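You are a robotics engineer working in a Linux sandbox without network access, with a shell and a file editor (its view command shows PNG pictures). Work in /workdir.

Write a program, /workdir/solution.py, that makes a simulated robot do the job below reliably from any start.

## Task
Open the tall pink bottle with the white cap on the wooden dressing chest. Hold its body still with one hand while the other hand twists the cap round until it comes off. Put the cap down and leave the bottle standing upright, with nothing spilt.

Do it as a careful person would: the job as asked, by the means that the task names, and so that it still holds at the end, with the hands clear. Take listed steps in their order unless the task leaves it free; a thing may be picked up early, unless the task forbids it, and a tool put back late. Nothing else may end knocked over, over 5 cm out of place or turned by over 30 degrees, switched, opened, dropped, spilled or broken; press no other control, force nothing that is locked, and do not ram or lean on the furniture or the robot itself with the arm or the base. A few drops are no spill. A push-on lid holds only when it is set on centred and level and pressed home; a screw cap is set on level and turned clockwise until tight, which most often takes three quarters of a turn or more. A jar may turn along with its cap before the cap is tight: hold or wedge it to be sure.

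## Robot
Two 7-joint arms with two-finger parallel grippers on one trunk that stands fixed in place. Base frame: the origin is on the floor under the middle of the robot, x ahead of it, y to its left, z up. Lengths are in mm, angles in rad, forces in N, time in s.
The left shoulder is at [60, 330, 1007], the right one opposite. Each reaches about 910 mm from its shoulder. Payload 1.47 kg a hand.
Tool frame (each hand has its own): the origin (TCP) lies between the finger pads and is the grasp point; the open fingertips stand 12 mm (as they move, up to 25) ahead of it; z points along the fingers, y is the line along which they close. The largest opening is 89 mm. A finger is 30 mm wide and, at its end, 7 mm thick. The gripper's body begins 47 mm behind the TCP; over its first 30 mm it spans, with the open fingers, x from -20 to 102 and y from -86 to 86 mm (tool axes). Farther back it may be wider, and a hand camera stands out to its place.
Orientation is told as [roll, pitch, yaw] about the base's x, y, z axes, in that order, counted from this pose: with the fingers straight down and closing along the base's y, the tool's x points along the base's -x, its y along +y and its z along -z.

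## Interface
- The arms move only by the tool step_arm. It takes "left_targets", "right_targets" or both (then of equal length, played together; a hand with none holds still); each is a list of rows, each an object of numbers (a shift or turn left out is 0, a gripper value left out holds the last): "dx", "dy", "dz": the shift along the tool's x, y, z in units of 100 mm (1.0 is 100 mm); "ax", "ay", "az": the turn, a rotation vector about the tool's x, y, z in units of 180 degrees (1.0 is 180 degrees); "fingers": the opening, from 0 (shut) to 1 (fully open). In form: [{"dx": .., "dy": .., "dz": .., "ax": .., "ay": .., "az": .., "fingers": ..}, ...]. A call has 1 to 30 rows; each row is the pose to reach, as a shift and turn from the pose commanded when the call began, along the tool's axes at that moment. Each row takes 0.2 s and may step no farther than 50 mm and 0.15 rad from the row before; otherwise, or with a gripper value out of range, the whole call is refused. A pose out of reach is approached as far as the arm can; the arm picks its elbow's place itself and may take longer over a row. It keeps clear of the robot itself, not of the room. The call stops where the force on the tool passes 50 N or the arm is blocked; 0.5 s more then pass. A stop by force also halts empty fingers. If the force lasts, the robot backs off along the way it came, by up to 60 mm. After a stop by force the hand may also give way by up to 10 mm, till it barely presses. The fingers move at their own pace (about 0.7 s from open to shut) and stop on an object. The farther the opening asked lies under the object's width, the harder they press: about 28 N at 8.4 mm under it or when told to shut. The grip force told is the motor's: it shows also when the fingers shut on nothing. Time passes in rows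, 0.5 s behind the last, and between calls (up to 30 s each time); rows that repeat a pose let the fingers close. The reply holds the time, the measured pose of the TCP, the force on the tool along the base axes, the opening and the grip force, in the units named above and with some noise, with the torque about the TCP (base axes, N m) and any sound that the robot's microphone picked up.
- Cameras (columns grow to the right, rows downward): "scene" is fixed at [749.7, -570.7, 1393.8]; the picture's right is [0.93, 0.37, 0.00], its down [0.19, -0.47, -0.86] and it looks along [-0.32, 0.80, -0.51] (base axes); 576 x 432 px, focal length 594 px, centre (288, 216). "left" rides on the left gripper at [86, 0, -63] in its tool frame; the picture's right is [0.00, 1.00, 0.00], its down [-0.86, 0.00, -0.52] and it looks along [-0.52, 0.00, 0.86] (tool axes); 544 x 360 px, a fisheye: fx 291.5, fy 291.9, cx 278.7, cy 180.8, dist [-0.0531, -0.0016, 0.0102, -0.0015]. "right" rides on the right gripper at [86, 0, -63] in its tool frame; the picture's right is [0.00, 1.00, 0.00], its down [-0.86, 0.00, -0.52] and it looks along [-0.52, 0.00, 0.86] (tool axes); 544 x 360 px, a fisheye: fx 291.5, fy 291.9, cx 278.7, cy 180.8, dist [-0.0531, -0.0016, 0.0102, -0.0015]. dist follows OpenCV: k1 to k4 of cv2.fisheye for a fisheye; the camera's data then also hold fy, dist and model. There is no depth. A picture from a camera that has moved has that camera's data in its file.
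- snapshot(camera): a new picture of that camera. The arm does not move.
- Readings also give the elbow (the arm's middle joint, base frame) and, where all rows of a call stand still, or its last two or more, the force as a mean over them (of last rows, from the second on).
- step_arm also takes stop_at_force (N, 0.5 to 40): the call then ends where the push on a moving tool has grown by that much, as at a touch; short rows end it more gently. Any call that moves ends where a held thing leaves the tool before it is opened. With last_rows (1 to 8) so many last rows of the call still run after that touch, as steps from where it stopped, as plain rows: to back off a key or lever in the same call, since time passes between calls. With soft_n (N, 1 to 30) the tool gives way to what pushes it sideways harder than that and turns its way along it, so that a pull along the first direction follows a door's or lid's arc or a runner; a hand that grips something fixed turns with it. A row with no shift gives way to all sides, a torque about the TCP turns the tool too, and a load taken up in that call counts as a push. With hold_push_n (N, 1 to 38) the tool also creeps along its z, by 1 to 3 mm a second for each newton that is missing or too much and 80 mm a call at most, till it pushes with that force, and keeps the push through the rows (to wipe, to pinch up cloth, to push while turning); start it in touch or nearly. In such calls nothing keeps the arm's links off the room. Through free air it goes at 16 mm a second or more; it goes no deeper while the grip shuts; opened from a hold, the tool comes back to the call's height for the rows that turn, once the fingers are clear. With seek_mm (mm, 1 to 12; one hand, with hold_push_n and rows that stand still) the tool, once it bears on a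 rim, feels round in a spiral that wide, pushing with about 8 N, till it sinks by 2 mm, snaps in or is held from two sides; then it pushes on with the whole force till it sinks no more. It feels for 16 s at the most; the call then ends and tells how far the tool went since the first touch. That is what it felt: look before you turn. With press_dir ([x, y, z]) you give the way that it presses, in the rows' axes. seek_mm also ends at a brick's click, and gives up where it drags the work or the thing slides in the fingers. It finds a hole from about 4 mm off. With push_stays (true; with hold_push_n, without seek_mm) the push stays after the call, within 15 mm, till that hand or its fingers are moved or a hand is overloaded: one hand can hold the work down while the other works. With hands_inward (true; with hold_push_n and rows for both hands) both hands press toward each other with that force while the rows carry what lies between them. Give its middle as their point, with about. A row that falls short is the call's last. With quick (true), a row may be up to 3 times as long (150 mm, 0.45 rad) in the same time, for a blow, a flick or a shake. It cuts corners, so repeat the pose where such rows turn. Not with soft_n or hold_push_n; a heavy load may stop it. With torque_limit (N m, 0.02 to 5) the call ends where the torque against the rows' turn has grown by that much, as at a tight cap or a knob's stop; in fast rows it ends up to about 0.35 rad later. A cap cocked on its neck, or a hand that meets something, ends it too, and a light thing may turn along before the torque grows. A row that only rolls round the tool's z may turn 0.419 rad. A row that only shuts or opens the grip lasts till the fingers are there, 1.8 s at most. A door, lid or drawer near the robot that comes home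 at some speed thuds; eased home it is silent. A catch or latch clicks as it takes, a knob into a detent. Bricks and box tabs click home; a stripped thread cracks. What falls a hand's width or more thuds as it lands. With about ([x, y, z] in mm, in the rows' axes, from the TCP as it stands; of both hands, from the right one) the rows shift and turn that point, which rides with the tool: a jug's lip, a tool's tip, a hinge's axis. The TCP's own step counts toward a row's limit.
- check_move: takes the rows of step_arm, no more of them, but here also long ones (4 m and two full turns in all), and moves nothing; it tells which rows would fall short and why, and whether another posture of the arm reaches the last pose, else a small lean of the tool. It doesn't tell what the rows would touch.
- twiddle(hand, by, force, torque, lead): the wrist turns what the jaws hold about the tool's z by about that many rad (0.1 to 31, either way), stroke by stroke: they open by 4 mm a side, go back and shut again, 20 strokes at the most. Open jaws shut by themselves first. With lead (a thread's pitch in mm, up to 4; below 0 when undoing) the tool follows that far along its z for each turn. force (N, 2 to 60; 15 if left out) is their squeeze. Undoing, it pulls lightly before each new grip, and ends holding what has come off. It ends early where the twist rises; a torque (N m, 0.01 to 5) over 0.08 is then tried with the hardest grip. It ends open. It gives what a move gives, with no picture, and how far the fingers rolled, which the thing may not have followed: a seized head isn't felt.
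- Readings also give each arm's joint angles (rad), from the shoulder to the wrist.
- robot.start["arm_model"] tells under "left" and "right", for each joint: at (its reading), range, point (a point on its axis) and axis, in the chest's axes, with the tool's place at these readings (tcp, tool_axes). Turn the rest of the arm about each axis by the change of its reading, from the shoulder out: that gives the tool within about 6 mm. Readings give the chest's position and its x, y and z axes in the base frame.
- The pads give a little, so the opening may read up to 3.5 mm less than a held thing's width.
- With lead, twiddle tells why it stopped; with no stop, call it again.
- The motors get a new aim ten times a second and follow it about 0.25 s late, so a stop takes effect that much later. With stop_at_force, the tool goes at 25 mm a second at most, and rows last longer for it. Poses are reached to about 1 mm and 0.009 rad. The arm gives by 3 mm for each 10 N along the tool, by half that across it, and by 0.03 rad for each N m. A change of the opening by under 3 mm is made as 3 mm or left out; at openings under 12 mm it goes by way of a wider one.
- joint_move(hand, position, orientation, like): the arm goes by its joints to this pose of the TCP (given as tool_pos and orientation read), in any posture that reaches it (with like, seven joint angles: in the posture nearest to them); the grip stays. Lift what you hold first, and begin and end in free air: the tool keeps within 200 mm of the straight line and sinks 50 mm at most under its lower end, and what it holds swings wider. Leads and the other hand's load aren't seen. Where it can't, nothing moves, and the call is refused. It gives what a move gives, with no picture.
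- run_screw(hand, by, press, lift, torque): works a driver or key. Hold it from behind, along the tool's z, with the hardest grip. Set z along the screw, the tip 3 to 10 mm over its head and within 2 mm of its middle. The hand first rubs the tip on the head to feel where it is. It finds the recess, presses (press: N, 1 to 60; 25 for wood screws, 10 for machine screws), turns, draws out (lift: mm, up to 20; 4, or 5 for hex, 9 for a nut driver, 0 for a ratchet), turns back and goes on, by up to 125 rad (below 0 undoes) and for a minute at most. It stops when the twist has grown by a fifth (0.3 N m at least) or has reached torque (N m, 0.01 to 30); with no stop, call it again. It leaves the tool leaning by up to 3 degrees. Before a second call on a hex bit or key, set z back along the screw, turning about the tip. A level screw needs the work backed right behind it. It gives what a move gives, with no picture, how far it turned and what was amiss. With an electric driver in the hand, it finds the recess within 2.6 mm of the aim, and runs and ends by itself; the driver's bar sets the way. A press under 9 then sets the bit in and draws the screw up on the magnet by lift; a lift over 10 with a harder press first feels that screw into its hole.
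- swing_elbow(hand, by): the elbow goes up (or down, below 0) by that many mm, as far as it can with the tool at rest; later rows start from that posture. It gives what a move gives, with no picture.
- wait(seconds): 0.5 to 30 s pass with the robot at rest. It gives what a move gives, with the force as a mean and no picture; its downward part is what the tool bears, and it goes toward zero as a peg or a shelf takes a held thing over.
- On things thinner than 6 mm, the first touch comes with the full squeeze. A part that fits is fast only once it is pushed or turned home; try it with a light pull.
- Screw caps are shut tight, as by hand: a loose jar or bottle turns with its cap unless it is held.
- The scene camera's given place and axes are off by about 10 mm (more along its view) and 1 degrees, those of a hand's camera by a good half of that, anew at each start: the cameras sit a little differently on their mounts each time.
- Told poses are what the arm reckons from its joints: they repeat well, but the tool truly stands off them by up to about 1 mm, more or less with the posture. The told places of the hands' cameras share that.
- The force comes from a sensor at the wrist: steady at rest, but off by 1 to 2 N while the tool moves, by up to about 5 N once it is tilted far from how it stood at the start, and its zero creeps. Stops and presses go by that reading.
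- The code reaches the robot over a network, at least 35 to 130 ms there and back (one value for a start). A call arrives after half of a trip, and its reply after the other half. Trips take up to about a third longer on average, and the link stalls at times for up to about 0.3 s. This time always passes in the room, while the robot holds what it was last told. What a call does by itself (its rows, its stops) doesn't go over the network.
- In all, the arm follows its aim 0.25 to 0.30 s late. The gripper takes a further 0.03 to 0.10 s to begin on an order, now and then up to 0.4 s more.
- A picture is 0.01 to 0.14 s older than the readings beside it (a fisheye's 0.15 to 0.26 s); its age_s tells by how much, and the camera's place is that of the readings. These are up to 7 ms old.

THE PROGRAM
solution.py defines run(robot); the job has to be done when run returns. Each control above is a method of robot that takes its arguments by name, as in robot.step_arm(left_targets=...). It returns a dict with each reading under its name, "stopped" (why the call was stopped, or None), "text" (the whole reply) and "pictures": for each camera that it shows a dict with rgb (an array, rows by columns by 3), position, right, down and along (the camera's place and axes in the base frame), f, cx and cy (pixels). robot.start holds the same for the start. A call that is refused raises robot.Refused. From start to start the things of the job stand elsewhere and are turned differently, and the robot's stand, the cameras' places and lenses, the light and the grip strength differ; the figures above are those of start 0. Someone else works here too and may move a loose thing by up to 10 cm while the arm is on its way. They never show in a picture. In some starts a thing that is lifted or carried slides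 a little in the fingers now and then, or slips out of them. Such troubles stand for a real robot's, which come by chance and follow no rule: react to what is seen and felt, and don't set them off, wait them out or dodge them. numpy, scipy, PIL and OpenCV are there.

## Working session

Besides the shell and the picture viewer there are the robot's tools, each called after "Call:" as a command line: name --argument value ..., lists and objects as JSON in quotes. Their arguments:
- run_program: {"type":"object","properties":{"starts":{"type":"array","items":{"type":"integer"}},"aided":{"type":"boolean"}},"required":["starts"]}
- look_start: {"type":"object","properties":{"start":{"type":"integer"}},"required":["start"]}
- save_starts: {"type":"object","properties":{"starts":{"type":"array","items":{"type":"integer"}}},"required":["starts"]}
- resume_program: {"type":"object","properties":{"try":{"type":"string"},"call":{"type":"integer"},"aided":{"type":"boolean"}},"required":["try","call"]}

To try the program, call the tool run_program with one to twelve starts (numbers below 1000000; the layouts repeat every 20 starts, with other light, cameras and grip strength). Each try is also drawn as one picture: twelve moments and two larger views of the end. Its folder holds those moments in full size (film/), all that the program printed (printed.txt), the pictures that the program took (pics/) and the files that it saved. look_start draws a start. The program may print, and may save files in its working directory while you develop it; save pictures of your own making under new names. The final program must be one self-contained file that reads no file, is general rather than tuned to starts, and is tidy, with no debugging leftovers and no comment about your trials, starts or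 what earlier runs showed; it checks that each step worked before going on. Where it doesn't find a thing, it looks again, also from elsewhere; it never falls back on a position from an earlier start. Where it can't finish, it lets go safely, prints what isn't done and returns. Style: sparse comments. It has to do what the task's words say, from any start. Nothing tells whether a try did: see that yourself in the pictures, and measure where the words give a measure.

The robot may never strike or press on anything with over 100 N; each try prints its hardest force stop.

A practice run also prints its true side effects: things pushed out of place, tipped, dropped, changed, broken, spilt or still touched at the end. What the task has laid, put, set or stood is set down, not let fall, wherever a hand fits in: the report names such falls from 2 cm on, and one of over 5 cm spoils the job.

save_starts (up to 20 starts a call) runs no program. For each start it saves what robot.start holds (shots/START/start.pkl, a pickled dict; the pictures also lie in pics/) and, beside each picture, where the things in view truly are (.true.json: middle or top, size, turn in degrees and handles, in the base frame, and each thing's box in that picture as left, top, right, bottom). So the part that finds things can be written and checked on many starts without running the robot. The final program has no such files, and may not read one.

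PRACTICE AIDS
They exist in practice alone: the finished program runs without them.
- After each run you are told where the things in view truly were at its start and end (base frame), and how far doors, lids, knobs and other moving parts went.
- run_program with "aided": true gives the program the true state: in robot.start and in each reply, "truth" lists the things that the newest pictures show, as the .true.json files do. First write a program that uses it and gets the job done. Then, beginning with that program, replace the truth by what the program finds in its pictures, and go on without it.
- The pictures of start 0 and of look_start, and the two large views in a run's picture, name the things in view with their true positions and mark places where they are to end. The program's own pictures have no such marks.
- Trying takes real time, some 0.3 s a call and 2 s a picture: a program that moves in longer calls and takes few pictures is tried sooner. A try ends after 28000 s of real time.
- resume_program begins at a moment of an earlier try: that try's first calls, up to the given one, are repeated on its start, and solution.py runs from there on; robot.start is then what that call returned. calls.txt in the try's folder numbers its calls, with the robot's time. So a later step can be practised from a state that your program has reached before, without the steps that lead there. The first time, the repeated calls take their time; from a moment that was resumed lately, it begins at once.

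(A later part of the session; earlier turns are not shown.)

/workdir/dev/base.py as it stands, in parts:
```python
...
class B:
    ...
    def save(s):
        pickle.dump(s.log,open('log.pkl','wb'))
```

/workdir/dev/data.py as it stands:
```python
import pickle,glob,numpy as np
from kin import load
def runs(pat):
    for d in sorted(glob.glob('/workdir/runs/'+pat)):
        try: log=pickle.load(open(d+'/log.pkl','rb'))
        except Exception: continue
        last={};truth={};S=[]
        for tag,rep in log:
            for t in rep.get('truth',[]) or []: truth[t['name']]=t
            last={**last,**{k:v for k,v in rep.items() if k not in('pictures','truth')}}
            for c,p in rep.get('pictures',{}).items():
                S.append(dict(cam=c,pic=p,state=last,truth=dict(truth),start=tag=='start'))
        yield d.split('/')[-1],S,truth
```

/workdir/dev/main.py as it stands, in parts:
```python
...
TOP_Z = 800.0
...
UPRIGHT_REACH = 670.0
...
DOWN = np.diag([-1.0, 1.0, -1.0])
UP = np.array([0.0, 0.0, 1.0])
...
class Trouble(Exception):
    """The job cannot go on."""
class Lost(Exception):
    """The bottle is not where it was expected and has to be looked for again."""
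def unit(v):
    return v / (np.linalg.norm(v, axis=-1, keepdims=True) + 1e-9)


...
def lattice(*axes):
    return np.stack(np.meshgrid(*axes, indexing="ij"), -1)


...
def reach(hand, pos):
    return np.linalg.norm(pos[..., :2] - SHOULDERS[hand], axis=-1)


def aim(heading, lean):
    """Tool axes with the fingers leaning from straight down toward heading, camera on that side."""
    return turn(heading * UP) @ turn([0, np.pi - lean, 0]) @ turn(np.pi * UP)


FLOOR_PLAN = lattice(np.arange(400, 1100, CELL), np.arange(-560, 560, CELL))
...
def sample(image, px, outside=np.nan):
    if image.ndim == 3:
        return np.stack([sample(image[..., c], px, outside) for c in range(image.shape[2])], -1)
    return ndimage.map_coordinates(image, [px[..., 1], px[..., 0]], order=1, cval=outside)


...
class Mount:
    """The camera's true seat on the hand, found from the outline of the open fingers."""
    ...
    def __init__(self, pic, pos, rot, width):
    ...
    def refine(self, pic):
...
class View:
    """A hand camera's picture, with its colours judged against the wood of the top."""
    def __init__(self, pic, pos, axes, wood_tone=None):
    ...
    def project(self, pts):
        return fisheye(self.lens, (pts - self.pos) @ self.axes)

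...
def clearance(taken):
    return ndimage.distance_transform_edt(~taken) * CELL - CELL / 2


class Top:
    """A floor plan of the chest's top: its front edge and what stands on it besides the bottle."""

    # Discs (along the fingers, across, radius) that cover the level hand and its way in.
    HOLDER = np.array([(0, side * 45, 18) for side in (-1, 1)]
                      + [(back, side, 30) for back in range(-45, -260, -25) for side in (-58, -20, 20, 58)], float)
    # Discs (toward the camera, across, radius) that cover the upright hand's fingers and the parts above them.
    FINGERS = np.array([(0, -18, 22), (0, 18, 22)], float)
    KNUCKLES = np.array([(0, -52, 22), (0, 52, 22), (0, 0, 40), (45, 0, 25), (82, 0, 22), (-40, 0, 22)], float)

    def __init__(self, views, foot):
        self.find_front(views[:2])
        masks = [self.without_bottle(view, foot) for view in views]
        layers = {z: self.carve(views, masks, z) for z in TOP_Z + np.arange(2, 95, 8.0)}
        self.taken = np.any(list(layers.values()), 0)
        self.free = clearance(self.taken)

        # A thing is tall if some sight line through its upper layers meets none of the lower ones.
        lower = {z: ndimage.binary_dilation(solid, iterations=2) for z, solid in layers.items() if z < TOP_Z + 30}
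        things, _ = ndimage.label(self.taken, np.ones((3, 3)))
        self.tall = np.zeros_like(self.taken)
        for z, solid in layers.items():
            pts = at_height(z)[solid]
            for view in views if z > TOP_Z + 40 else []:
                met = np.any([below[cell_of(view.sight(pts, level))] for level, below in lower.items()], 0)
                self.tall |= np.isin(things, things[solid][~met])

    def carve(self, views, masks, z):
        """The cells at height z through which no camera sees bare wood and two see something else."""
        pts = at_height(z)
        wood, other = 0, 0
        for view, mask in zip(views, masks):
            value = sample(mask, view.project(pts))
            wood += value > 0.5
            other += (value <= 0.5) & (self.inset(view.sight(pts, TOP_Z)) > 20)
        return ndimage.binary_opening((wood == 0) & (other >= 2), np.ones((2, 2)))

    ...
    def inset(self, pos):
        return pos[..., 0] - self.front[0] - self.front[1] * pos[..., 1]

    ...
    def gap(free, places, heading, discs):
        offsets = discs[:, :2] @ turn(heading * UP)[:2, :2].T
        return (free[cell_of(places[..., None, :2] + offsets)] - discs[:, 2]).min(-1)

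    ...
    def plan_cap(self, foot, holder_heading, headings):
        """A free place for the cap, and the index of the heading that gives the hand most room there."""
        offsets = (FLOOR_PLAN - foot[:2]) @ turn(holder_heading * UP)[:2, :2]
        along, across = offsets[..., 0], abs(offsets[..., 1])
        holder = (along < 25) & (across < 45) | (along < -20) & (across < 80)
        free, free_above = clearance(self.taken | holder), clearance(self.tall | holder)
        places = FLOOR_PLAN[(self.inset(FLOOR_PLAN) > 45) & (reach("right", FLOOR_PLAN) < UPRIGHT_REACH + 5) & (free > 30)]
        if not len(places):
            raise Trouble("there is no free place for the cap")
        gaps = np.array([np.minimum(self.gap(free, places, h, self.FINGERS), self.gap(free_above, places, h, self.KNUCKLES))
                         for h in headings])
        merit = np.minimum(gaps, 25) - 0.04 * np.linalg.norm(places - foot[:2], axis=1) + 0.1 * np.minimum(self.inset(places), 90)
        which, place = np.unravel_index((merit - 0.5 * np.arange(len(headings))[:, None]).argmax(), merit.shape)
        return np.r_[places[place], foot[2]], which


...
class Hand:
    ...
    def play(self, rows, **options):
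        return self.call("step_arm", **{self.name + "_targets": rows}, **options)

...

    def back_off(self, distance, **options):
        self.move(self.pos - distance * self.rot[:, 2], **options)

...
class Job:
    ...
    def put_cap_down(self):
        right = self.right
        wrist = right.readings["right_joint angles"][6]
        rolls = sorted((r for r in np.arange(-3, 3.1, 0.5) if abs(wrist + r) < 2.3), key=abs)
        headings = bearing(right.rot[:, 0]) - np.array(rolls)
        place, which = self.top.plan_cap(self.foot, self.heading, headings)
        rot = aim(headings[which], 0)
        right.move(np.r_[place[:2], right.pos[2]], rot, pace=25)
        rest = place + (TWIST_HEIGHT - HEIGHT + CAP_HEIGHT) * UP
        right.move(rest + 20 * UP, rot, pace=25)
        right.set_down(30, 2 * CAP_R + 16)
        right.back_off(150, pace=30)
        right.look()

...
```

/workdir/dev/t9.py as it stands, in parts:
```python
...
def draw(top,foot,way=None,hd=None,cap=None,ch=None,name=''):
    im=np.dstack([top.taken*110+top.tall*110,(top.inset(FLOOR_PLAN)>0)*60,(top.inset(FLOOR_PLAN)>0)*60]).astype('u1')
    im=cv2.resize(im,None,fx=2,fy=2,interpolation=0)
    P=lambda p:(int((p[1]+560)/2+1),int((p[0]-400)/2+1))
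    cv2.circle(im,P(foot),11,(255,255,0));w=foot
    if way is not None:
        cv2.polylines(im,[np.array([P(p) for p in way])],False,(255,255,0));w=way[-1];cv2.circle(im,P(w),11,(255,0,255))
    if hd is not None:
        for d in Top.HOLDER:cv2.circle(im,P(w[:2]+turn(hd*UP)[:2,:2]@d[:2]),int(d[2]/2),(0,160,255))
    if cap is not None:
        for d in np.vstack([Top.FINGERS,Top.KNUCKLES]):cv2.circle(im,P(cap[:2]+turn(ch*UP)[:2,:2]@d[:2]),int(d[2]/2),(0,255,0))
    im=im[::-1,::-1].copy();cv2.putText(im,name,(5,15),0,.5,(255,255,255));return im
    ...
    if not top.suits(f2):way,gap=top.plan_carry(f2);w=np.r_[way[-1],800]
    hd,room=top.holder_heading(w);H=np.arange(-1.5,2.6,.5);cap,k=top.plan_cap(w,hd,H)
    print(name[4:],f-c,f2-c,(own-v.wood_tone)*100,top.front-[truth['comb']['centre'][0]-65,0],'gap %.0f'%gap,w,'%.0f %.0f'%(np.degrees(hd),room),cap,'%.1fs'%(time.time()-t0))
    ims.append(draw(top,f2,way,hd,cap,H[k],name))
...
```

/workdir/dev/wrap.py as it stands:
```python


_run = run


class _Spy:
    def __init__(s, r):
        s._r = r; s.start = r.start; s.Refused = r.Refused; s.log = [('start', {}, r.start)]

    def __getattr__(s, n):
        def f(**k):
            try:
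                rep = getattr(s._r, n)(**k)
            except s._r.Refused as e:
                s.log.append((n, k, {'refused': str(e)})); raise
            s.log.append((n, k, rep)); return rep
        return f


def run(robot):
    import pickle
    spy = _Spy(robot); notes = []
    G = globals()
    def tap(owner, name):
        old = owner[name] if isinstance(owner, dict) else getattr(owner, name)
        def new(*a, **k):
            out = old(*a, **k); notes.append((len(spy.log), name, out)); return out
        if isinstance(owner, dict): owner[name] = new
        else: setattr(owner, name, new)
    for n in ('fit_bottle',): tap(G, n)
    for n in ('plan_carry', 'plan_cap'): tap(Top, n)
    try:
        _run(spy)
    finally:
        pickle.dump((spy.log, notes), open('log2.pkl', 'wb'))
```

View /workdir/pics/a.png

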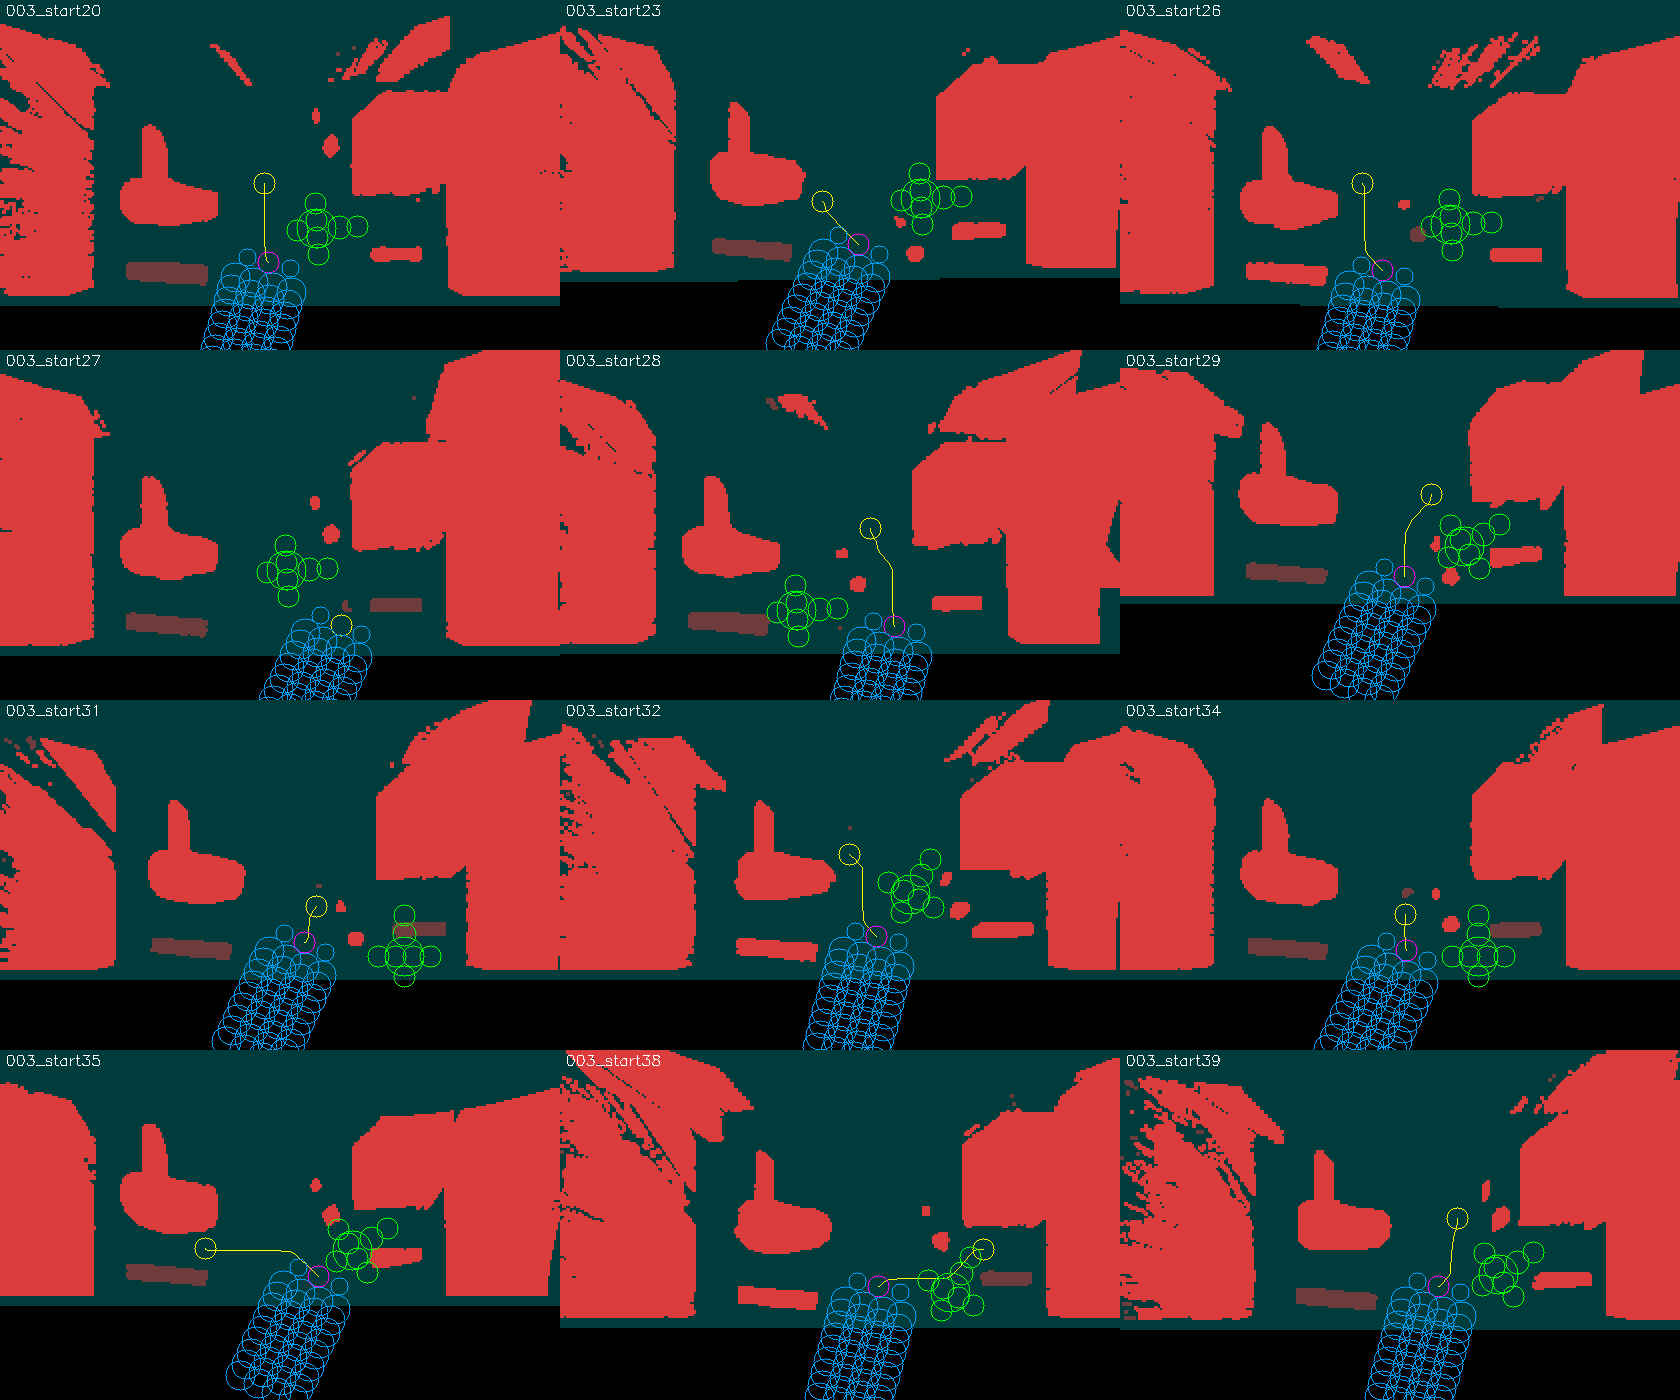

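```bash
cd /workdir/dev; python3 - <<'EOF'
s=open('main.py').read()
def rep(a,b):
    global s
    assert s.count(a)==1,a
    s=s.replace(a,b)
i=s.index("    # Discs (toward the camera, across, radius)");j=s.index("    def __init__(self, views, foot):")
s=s[:i]+'''    # Discs (toward the camera, across, radius) that cover the upright hand: low down, and up to the bottle's height.
    TWISTER_LOW = np.array([(0, side, 22) for side in (-52, -26, 0, 26, 52)] + [(40, 0, 22), (80, 0, 22)], float)
    TWISTER_HIGH = np.vstack([TWISTER_LOW, (0, 0, 55), (-40, 0, 25)])

'''+s[j:]
i=s.index("        layers = {z: self.carve");j=s.index("    def carve(")
s=s[:i]+'''        self.taken = np.any([self.carve(views, masks, TOP_Z + h) for h in np.arange(2, 95, 8.0)], 0)
        self.free = clearance(self.taken)

'''+s[j:]
i=s.index("        free, free_above = ");j=s.index("        merit = np.minimum(gaps, 25)")
s=s[:i]+'''        off_holder = clearance(holder)
        allowed = (self.inset(FLOOR_PLAN) > 42) & (reach("right", FLOOR_PLAN) < UPRIGHT_REACH + 5) & (self.free > 25)
        places = FLOOR_PLAN[allowed]
        gaps = np.array([np.minimum(self.gap(self.free, places, h, self.TWISTER_LOW),
                                    self.gap(off_holder, places, h, self.TWISTER_HIGH)) for h in headings])
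        if not (gaps > 0).any():
            raise Trouble("there is no free place for the cap")
'''+s[j:]
rep("merit = np.minimum(gaps, 25) - 0.04 *","merit = 2 * np.minimum(gaps, 22) - 0.04 *")
rep("0.5 * np.arange(len(headings))","0.2 * np.arange(len(headings))")
rep("np.r_[places[place], foot[2]], which","np.r_[places[place], foot[2]], which, gaps[which, place]")
rep('''        rolls = sorted((r for r in np.arange(-3, 3.1, 0.5) if abs(wrist + r) < 2.3), key=abs)
''','''        rolls = sorted(np.linspace(-2.6, 2.6, 21) - wrist, key=abs)
''')
rep("place, which = self.top","place, which, _ = self.top")
rep('''        rot = aim(headings[which], 0)
''','''        rot = aim(headings[which], 0)
        right.roll(rolls[which])
''')
rep('''    def back_off(self''','''    def roll(self, angle):
        n = int(abs(angle) / 0.3) + 1
        stopped = self.play([{"az": float(angle / np.pi * (k + 1) / n)} for k in range(n)])
        if stopped:
            raise Lost(f"the {self.name} hand was stopped: {stopped}")

    def back_off(self''')
open('main.py','w').write(s)
t=open('t9.py').read()
t=t.replace("np.dstack([top.taken*110+top.tall*110,","np.dstack([top.taken*200,").replace("np.vstack([Top.FINGERS,Top.KNUCKLES])","Top.TWISTER_LOW")
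t=t.replace("H=np.arange(-1.5,2.6,.5);cap,k=","H=.4+np.linspace(2.6,-2.6,21);cap,k,cg=").replace(",cap,'%.1fs'",",cap,cg,'%.1fs'")
open('t9.py','w').write(t)
EOF
python3 t9.py | cut -c1-8,70-; cat main.py wrap.py > ../solution.py
```

```text
start20 p 71 [572.  20. 800.] -15 15 [652. -88. 800.] 22.647615158762406 1.3s
start23 .] gap inf [608. -40. 800.] -25 15 [ 704. -136.  800.] 20.0 1.2s
start26  gap inf [556.  32. 800.] -15 15 [ 664. -124.  800.] 22.818799642878503 1.1s
start27  [ 547.9 -124.4  799.1] -25 15 [668.  -68.  799.1] 22.647615158762406 1.1s
start28 p 31 [ 544. -112.  800.] -15 15 [600.  68. 800.] 24.82622246293481 1.1s
start29  gap 27 [644. -12. 800.] -25 15 [ 636. -172.  800.] 6.463092423455635 1.1s
start31 p inf [612. -52. 800.] -25 15 [ 584. -252.  800.] 12.878177829171548 1.1s
start32  gap inf [624. -76. 800.] -15 15 [ 712. -156.  800.] 22.647615158762406 1.1s
start34 nf [596. -16. 800.] -25 15 [ 584. -160.  800.] 20.0 1.1s
start35  gap inf [644. -80. 800.] -25 15 [ 632. -208.  800.] 4.284271247461902 1.1s
start38 624. -80. 800.] -15 15 [ 604. -236.  800.] 22.818799642878503 1.1s
start39  gap inf [624. -80. 800.] -15 15 [ 648. -216.  800.] 22.818799642878503 1.1s
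```

Call:
run_program --starts '[40,49]' --aided true

```text
start 40: the program ran to its end; ended at 108 s after 49 calls; force stops 0; side effects: rose water was pushed out of place; picture: runs/005_start40/film.png
truly, at the start (base frame, mm): rose water bottle middle [730.0, 28.0, 864.0], turned 105.0 degrees; comb middle [548.0, 225.0, 802.0], turned -95.0 degrees; laundry door lever middle [331.0, 558.0, 1021.0], turned to -0.0 degrees (shut 0.0, open 40.0); stand of gel nail tips middle [588.0, -235.0, 812.0], turned -90.0 degrees; rose water bottle cap middle [730.0, 28.0, 923.0], turned 105.0 degrees
truly, at the end (base frame, mm): rose water bottle middle [570.0, 21.0, 864.0], turned 106.0 degrees; rose water bottle cap middle [637.0, -19.0, 808.0], turned 105.0 degrees; comb middle [548.0, 225.0, 802.0], turned -95.0 degrees; nail polish bottle middle [804.0, -105.0, 835.0], turned -90.0 degrees; stand of gel nail tips middle [588.0, -235.0, 812.0], turned -90.0 degrees; lipstick middle [864.0, -75.0, 836.0], turned -90.0 degrees; hair dryer middle [740.0, 210.0, 840.0], turned -90.0 degrees; nail curing lamp middle [788.0, -235.0, 844.0], turned -90.0 degrees; dressing chest right top drawer middle [671.0, -167.0, 678.0], slid to 0.0 (shut 0.0, open 351.0); nail curing lamp start button middle [773.0, -280.0, 890.0], slid to -0.0 (shut 0.0, open 3.0); hair dryer switch middle [763.0, 250.0, 845.0], turned to -11.0 degrees (shut -11.0, open 11.0); dressing chest left top drawer middle [671.0, 217.0, 678.0], slid to 0.0 (shut 0.0, open 351.0); nail curing lamp cord middle [935.0, -228.0, 846.0]; hair dryer cord middle [922.0, 206.0, 819.0]; nail curing lamp plug middle [969.0, -215.0, 980.0], turned -90.0 degrees; nail curing lamp wall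 switch middle [968.0, -278.0, 980.0], turned to 11.0 degrees (shut -11.0, open 11.0)
truly, parts that move: laundry door lever turns from 0 (shut) to 40 (open) degrees: -0 at the start, -0 to -0 on the way, -0 at the end; nail curing lamp start button slides from 0 (shut) to 3 (open) mm: -0 at the start, -0 to -0 on the way, -0 at the end; ceiling fan dial turns from 0 (shut) to 180 (open) degrees: 0 at the start, 0 to 0 on the way, 0 at the end; hair dryer switch turns from -11 (shut) to 11 (open) degrees: -11 at the start, -11 to -11 on the way, -11 at the end; air conditioner wall switch turns from -11 (shut) to 11 (open) degrees: -11 at the start, -11 to -11 on the way, -11 at the end; dressing chest right top drawer slides from 0 (shut) to 351 (open) mm: 0 at the start, 0 to 0 on the way, 0 at the end; dressing chest left top drawer slides from 0 (shut) to 351 (open) mm: 0 at the start, 0 to 0 on the way, 0 at the end; nail curing lamp wall switch turns from -11 (shut) to 11 (open) degrees: 11 at the start, 11 to 11 on the way, 11 at the end
Gave up: the right hand was stopped: it fell short. Not done: put the cap down, leave the bottle standing.

start 49: the program ran to its end; ended at 104 s after 52 calls; force stops 0; side effects: rose water was pushed out of place; picture: runs/005_start49/film.png
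truly, at the start (base frame, mm): rose water bottle middle [809.0, -66.0, 864.0], turned 56.0 degrees; nail polish bottle middle [643.0, -105.0, 835.0], turned -90.0 degrees; stand of gel nail tips middle [688.0, -235.0, 812.0], turned -90.0 degrees; lipstick middle [703.0, -75.0, 836.0], turned -90.0 degrees
truly, at the end (base frame, mm): rose water bottle middle [644.0, -12.0, 864.0], turned 56.0 degrees; lipstick middle [703.0, -75.0, 836.0], turned -90.0 degrees; rose water bottle cap middle [703.0, -135.0, 808.0], turned 147.0 degrees; nail polish bottle middle [643.0, -105.0, 835.0], turned -90.0 degrees; stand of gel nail tips middle [688.0, -235.0, 812.0], turned -90.0 degrees; comb middle [648.0, 225.0, 802.0], turned -95.0 degrees; nail curing lamp start button middle [873.0, -280.0, 890.0], slid to -0.0 (shut 0.0, open 3.0); nail curing lamp middle [888.0, -235.0, 844.0], turned -90.0 degrees; dressing chest right top drawer middle [771.0, -167.0, 678.0], slid to 0.0 (shut 0.0, open 351.0); hair dryer middle [840.0, 210.0, 840.0], turned -90.0 degrees; dressing chest left top drawer middle [771.0, 217.0, 678.0], slid to 0.0 (shut 0.0, open 351.0); nail curing lamp plug middle [1069.0, -215.0, 980.0], turned -90.0 degrees; nail curing lamp cord middle [1035.0, -228.0, 846.0]; hair dryer switch middle [863.0, 250.0, 845.0], turned to -11.0 degrees (shut -11.0, open 11.0); nail curing lamp wall switch middle [1068.0, -278.0, 980.0], turned to 11.0 degrees (shut -11.0, open 11.0); dressing chest left third drawer middle [771.0, 217.0, 530.0], slid to 0.0 (shut 0.0, open 351.0)
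truly, parts that move: nail curing lamp start button slides from 0 (shut) to 3 (open) mm: -0 at the start, -0 to -0 on the way, -0 at the end; dressing chest right top drawer slides from 0 (shut) to 351 (open) mm: 0 at the start, 0 to 0 on the way, 0 at the end; nail curing lamp wall switch turns from -11 (shut) to 11 (open) degrees: 11 at the start, 11 to 11 on the way, 11 at the end; hair dryer switch turns from -11 (shut) to 11 (open) degrees: -11 at the start, -11 to -11 on the way, -11 at the end; dressing chest left top drawer slides from 0 (shut) to 351 (open) mm: 0 at the start, 0 to 0 on the way, 0 at the end; dressing chest right third drawer slides from 0 (shut) to 351 (open) mm: 0 at the start, 0 to 0 on the way, 0 at the end; dressing chest left third drawer slides from 0 (shut) to 351 (open) mm: 0 at the start, 0 to 0 on the way, 0 at the end
Done: the cap is off and put down, and the bottle stands upright.
```

```bash
cd /workdir/dev; cat > show.py <<'EOF'
import pickle,sys,numpy as np
np.set_printoptions(precision=1,suppress=True,linewidth=200)
def load(d): return pickle.load(open(f'/workdir/runs/{d}/log2.pkl','rb'))
if __name__=='__main__':
    log,notes=load(sys.argv[1]);a=int(sys.argv[2]) if len(sys.argv)>2 else 0;b=int(sys.argv[3]) if len(sys.argv)>3 else 999
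    T={}
    for i,(n,k,r) in enumerate(log):
        for t in r.get('truth',[]) or []:T[t['name']]=t
        if not a<=i<=b or n=='wait':continue
        h='left' if 'left_targets' in k or k.get('hand')=='left' or k.get('camera')=='left' else 'right'
        if 'refused' in r:print(i,n,'REFUSED',r['refused']);continue
        if n in('snapshot','start'):
            bt=T.get('rose water bottle',{});print(i,n,h,bt.get('centre'),bt.get('tilt'),T.get('rose water bottle cap',{}).get('centre'),[o for j,m,o in notes if j==i+1 and m=='fit_bottle'],[o for j,m,o in notes if j==i+1 and m=='plan_cap'] or '');continue
        print(i,n[:5],h[0],len(k.get(h+'_targets',[])),'t%.0f'%r['t'],np.array(r[h+'_tool_pos']),'w',r[h+'_width'],'g%.0f'%r[h+'_grasp_force'],'F',np.array(r[h+'_contact_force']),'q',np.array(r[h+'_joint angles']),(r['stopped'] or '')[:110],r.get('fingers rolled',''),r.get('strokes',''),r.get('sound',''))
EOF
python3 show.py 005_start40; python3 show.py 005_start49 30
```

```text
0 start right [730.0, 28.0, 864.0] 0 [730.0, 28.0, 923.0] [] 
1 joint r 0 t4 [ 560.3 -189.6 1210. ] w 88.8 g0 F [-0.5 -0.4  0.8] q [ 0.3 -0.2 -0.   1.8 -0.2  1.1  0.4]    
2 joint l 0 t8 [ 560.2  150.  1210.4] w 88.8 g0 F [-0.4  0.3  0. ] q [ 0.4 -0.2  0.   1.7 -0.2  1.1  0.5]    
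4 snapshot right [730.0, 28.0, 864.0] 0 [730.0, 28.0, 923.0] [] 
6 snapshot left [730.0, 28.0, 864.0] 0 [730.0, 28.0, 923.0] [array([730.5,  28.3, 799.2])] 
7 step_ r 9 t14 [ 662.    -8.4 1005.4] w 88.8 g0 F [-0.7 -0.8  1.3] q [ 0.4  0.3  0.1  1.9 -0.1  0.1  0.1]    
9 snapshot right [730.0, 28.0, 864.0] 0 [730.0, 28.0, 923.0] [array([730.4,  26.7, 799.6])] 
10 step_ r 6 t17 [702.5  12.3 959.3] w 88.8 g0 F [-0.9 -0.6  1.3] q [ 0.4  0.5  0.1  1.8 -0.1  0.1  0.1]    
12 snapshot right [730.0, 28.0, 864.0] 0 [730.0, 28.0, 923.0] [array([730.5,  27. , 799.5])] 
13 step_ r 7 t20 [730.8  26.9 927.3] w 88.8 g0 F [-0.7 -0.7  1.3] q [ 0.4  0.7  0.1  1.6 -0.1  0.1  0.1]    
14 step_ r 2 t22 [730.9  27.1 928.6] w 30.7 g28 F [-0.4 -0.2  3.7] q [ 0.4  0.6  0.1  1.6 -0.1  0.1  0.1]    
15 step_ r 3 t23 [730.8  26.2 941.7] w 30.7 g28 F [-0.5 -0.7 -0.5] q [ 0.4  0.6  0.1  1.6 -0.1  0.1  0.1]    
16 step_ r 14 t27 [572.2  20.3 940.8] w 30.7 g27 F [-0.6 -0.7 -0.2] q [ 1.   0.3 -0.5  2.2 -0.3 -0.1  0.4]    
17 step_ r 11 t29 [572.4  20.6 928.6] w 30.7 g28 F [-0.4 -0.5  1. ] q [ 1.   0.3 -0.5  2.2 -0.3 -0.1  0.4] stopped in row 8 (right hand): the force on the tool changed by as much as was asked; the commanded pose now l   
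18 step_ r 2 t30 [572.4  20.6 928.7] w 88.8 g0 F [-0.6 -0.7  1.4] q [ 1.   0.3 -0.5  2.2 -0.3 -0.1  0.4]    
19 step_ r 7 t32 [ 503.   -16.9 1005.5] w 88.8 g0 F [-0.6 -0.6  1.2] q [ 1.7 -0.3 -1.1  2.3 -1.2  0.3  1.1]    
21 snapshot right [570.0, 21.0, 864.0] 0 [570.0, 21.0, 923.0] [array([570.4,  19.7, 798.7])] 
22 step_ r 8 t36 [ 530.1 -129.8 1129.4] w 88.8 g0 F [-0.5  0.   0.4] q [ 1.9 -0.3 -1.2  1.8 -0.5  1.3  0.8]    
23 step_ l 11 t39 [ 475.5   45.5 1029.6] w 88.8 g0 F [-1.   0.3  0.5] q [-0.9 -1.2  1.6  2.8  0.3 -0.9  1.1]    
24 step_ l 8 t41 [475.8  44.9 860.9] w 88.8 g0 F [-0.8  0.4  0.2] q [-1.2 -1.5  2.3  2.5  0.8 -1.   1. ]    
26 snapshot left [570.0, 21.0, 864.0] 0 [570.0, 21.0, 923.0] [array([568.8,  20.9, 800.7])] 
27 step_ l 11 t47 [561.8  21.8 862.9] w 88.8 g0 F [-1.2  0.5  0.6] q [-1.4 -1.5  2.1  2.3  0.7 -1.   1. ]    
29 snapshot left [570.0, 21.0, 864.0] 0 [570.0, 21.0, 923.0] [array([570.1,  21. , 800.1])] 
30 step_ l 3 t49 [562.1  22.8 862.7] w 88.8 g0 F [-1.2  0.6  0.4] q [-1.4 -1.5  2.1  2.3  0.7 -1.   1. ]    
31 step_ l 2 t51 [562.1  22.7 862.3] w 45.5 g28 F [-1.4  0.7  0.5] q [-1.4 -1.5  2.1  2.3  0.7 -1.   1. ]    
33 snapshot left [570.0, 21.0, 864.0] 0 [570.0, 21.0, 923.0] [array([569.6,  20.7, 800.1])] 
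34 step_ r 8 t55 [570.3  20.5 999.4] w 88.8 g0 F [-0.2  0.   0. ] q [ 3.1 -0.9 -1.9  1.2 -0.8  1.6  0.4]    
36 snapshot right [570.0, 21.0, 864.0] 0 [570.0, 21.0, 923.0] [array([569.4,  20.8, 800.1])] 
37 step_ r 2 t57 [570.1  20.3 999.8] w 52.1 g0 F [-0.2  0.   0. ] q [ 3.1 -0.9 -1.9  1.2 -0.8  1.6  0.4]    
38 step_ r 9 t60 [569.3  20.2 938.3] w 52.1 g0 F [-0.2 -0.1 -0.1] q [ 3.  -0.9 -1.9  1.3 -0.8  1.5  0.4]    
39 step_ r 2 t62 [569.2  20.3 938.4] w 31.4 g28 F [-0.2 -0.1  0. ] q [ 3.  -0.9 -1.9  1.3 -0.8  1.5  0.4]    
40 twidd r 0 t84 [569.5  19.6 946. ] w 31.4 g28 F [-0.1 -0.1 -0.1] q [ 3.  -1.1 -1.6  1.3 -1.1  1.7 -2.6] it has come off its thread and is still held -6.283 3 
41 step_ r 8 t87 [569.3  19.7 972.1] w 31.4 g28 F [-0.1  0.  -0.2] q [ 3.  -1.1 -1.6  1.2 -1.1  1.7 -2.6]    
42 step_ r 1 t88 [569.4  19.5 972.1] w 31.4 g28 F [-0.1  0.1 -0.2] q [ 3.  -1.1 -1.6  1.2 -1.1  1.7 -2.6]    
43 step_ r 7 t89 [635.8 -20.9 972.1] w 31.4 g28 F [-0.1  0.  -0.1] q [ 3.1 -1.1 -1.6  1.  -1.2  1.8 -2.8]    
44 step_ r 30 t96 [636.4 -21.6 885.5] w 31.4 g28 F [-0.1 -0.2 -0.2] q [ 3.  -1.2 -1.7  1.2 -1.2  1.6 -2.7]    
45 step_ r 30 t101 [635.6 -20.4 823.3] w 31.4 g28 F [-0.2  0.   0.4] q [ 2.9 -1.3 -1.7  1.2 -1.3  1.5 -2.7] stopped in row 24 (right hand): the force on the tool changed by as much as was asked; the commanded pose now    
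46 step_ r 2 t103 [636.3 -21.2 823.8] w 88.4 g0 F [ 2.5 -0.9  0.4] q [ 2.9 -1.3 -1.7  1.2 -1.3  1.5 -2.7]    
47 step_ r 7 t105 [635.5 -20.6 923.6] w 88.4 g0 F [ 0.   0.  -0.1] q [ 3.  -1.2 -1.7  1.1 -1.2  1.7 -2.8]    
48 step_ l 2 t106 [561.7  22.6 862.6] w 88.8 g0 F [-1.2  0.4 -0.1] q [-1.4 -1.5  2.1  2.3  0.7 -1.   1. ]    
49 step_ l 8 t108 [464.9  48.4 862. ] w 88.8 g0 F [-1.2  0.2  0. ] q [-1.2 -1.4  2.3  2.6  0.9 -1.   1. ]    
30 step_ l 2 t49 [635.6  -7.9 863.3] w 44.7 g28 F [-0.4  0.2 -0.5] q [-1.7 -1.7  1.9  2.   0.4 -1.   1.2]    
32 snapshot left [644.0, -12.0, 864.0] 0 [644.0, -12.0, 923.0] [array([644.2, -11.8, 800.6])] 
33 step_ r 7 t52 [ 643.7  -11.8 1001.1] w 88.5 g0 F [-0.3  0.   0.1] q [ 0.8  0.9 -0.6  0.8  0.5  1.6 -0.2]    
35 snapshot right [644.0, -12.0, 864.0] 0 [644.0, -12.0, 923.0] [array([644. , -12.8, 800.6])] 
36 step_ r 2 t55 [ 643.7  -12.  1000.6] w 51.3 g0 F [-0.3  0.1 -0.1] q [ 0.8  0.9 -0.6  0.8  0.5  1.6 -0.2]    
37 step_ r 9 t58 [644.1 -12.4 938.8] w 51.3 g0 F [-0.2  0.  -0.1] q [ 0.8  0.8 -0.6  1.   0.5  1.4 -0.2]    
38 step_ r 2 t60 [644.1 -12.6 938.7] w 30.9 g28 F [-0.3 -0.1 -0.1] q [ 0.8  0.8 -0.6  1.   0.5  1.4 -0.2]    
39 twidd r 0 t82 [644.  -12.5 947.1] w 30.9 g28 F [-0.1  0.2 -0.3] q [ 0.5  0.8  0.1  1.  -0.   1.4 -2.6] it has come off its thread and is still held -5.76 3 
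40 step_ r 8 t84 [644.  -12.9 973.6] w 30.9 g28 F [-0.2 -0.3 -0.4] q [ 0.5  0.8  0.1  0.9 -0.1  1.5 -2.6]    
41 step_ r 14 t88 [644.1 -13.  973.1] w 30.9 g28 F [-0.1 -0.1 -0.4] q [ 0.8  0.8 -0.5  0.9  0.4  1.5  1.4]    
42 step_ r 8 t90 [ 699.3 -127.6  973.7] w 30.9 g28 F [ 0.   0.3 -0.5] q [ 0.6  0.8 -0.5  0.9  0.4  1.5  1.2]    
43 step_ r 8 t92 [ 700.6 -129.   844.5] w 30.9 g28 F [-0.1  0.1 -0.1] q [ 0.6  0.9 -0.6  1.2  0.5  1.2  1.1]    
44 step_ r 13 t95 [ 700.5 -128.8  824.8] w 30.9 g28 F [-0.4  0.1  0.3] q [ 0.6  0.9 -0.5  1.2  0.5  1.2  1.1] stopped in row 10 (right hand): the force on the tool changed by as much as was asked; the commanded pose now    
45 step_ r 2 t96 [ 700.5 -128.8  824.7] w 48.0 g0 F [-0.3  0.3 -0.3] q [ 0.6  0.9 -0.5  1.2  0.5  1.2  1.1]    
46 step_ r 8 t98 [ 699.7 -127.8  974.1] w 48.0 g0 F [-0.1  0.2 -0.5] q [ 0.6  0.9 -0.5  0.8  0.4  1.5  1.2]    
48 snapshot right [644.0, -12.0, 864.0] 0 [703.0, -135.0, 808.0] [] 
49 step_ l 2 t100 [635.3  -8.1 863.2] w 88.8 g0 F [-0.7  0.5 -0.5] q [-1.6 -1.7  1.9  2.   0.4 -1.   1.2]    
50 step_ l 8 t103 [535.2  37.9 863.5] w 88.8 g0 F [-0.5  0.2 -0.5] q [-1.4 -1.6  2.1  2.4  0.5 -1.2  1.3]    
52 snapshot left [644.0, -12.0, 864.0] 0 [703.0, -135.0, 808.0] [] 
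```

View /workdir/runs/005_start49/film.png

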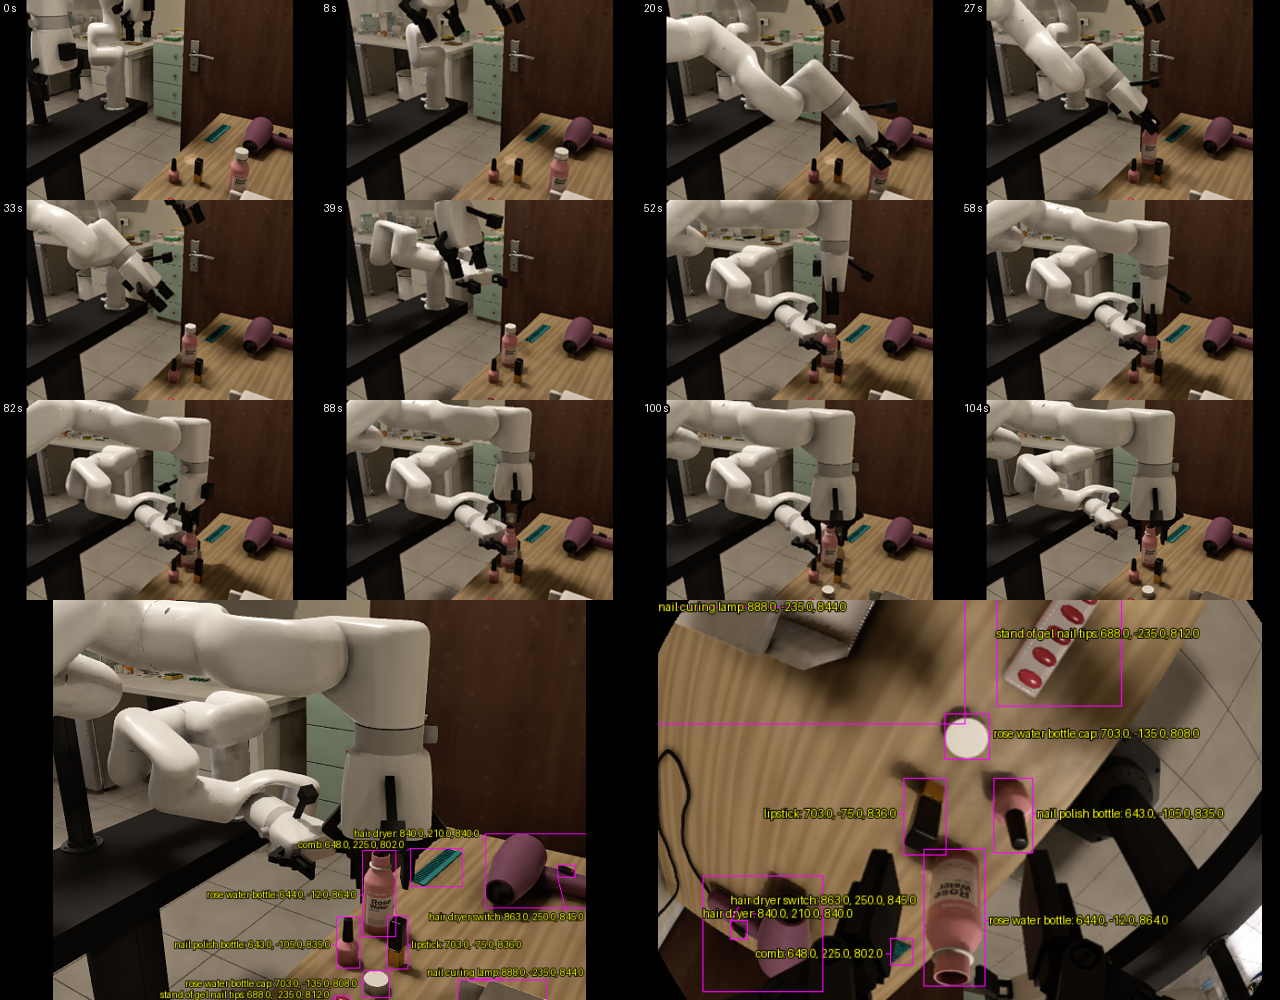

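```bash
cd /workdir/dev; cat > views.py <<'EOF'
from main import *
from show import load
def tp(st,h): return np.array(st[h+'_tool_pos']),Rotation.from_euler('xyz',st[h+'_orientation']).as_matrix()@DOWN
def views(d):
    log,notes=load(d);st=dict(log[0][2]);T={t['name']:t for t in st.get('truth',[])};out={};W={}
    M={h:Mount(st['pictures'][h],*tp(st,h),st[h+'_width']) for h in('left','right')}
    for i,(n,k,r) in enumerate(log):
        for t in r.get('truth',[]) or []:T[t['name']]=t
        if n!='snapshot':st.update(r);continue
        h=k['camera']
        if h=='scene':continue
        pic=r['pictures'][h];p,R=tp(st,h)
        if p[2]>1190:M[h].refine(pic)
        v=View(pic,p+R@M[h].pos,R@M[h].axes,W.get(h));W[h]=v.wood_tone
        v.hand=h;v.tcp=p;v.truth=dict(T);out[i]=v
    return out
EOF
cat > t11.py <<'EOF'
from views import *
from PIL import Image,ImageDraw
V=views('005_start49');print(list(V))
v=V[52];c=np.array([644,-12,800.]);d=c-v.pos;d[2]=0;d=unit(d);a=np.cross(d,UP)
G=lattice(np.arange(145,-15,-1/4.5),np.arange(-35,35,1/4.5))
I=Image.fromarray(sample(v.rgb,v.project(c+G[...,:1]*UP+G[...,1:]*a),0).clip(0,255).astype('u1'));dr=ImageDraw.Draw(I,'RGBA')
for z in range(-10,145,10):dr.line([(0,(145-z)*4.5),(420,(145-z)*4.5)],fill=(0,255,0,70));dr.text((0,(145-z)*4.5),str(z),fill=(255,255,0))
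for x in (-23,-13,0,13,23):dr.line([((35+x)*4.5,0),((35+x)*4.5,960)],fill=(0,255,255,90))
U=lambda im:np.clip(im,0,255).astype('u1')
ks=[k for k in V if k in(25,32,35,48,52)]
M=lambda v:U(np.dstack([v.pink*255,v.white*255,v.white*255]))
Image.fromarray(np.hstack([np.array(I)[:720],np.vstack([U(V[52].rgb),M(V[52])]),np.vstack([U(V[48].rgb),M(V[48])])])).save('../pics/a.png')
EOF
python3 t11.py
```

```text
[4, 6, 9, 12, 21, 26, 29, 32, 35, 48, 52]
```

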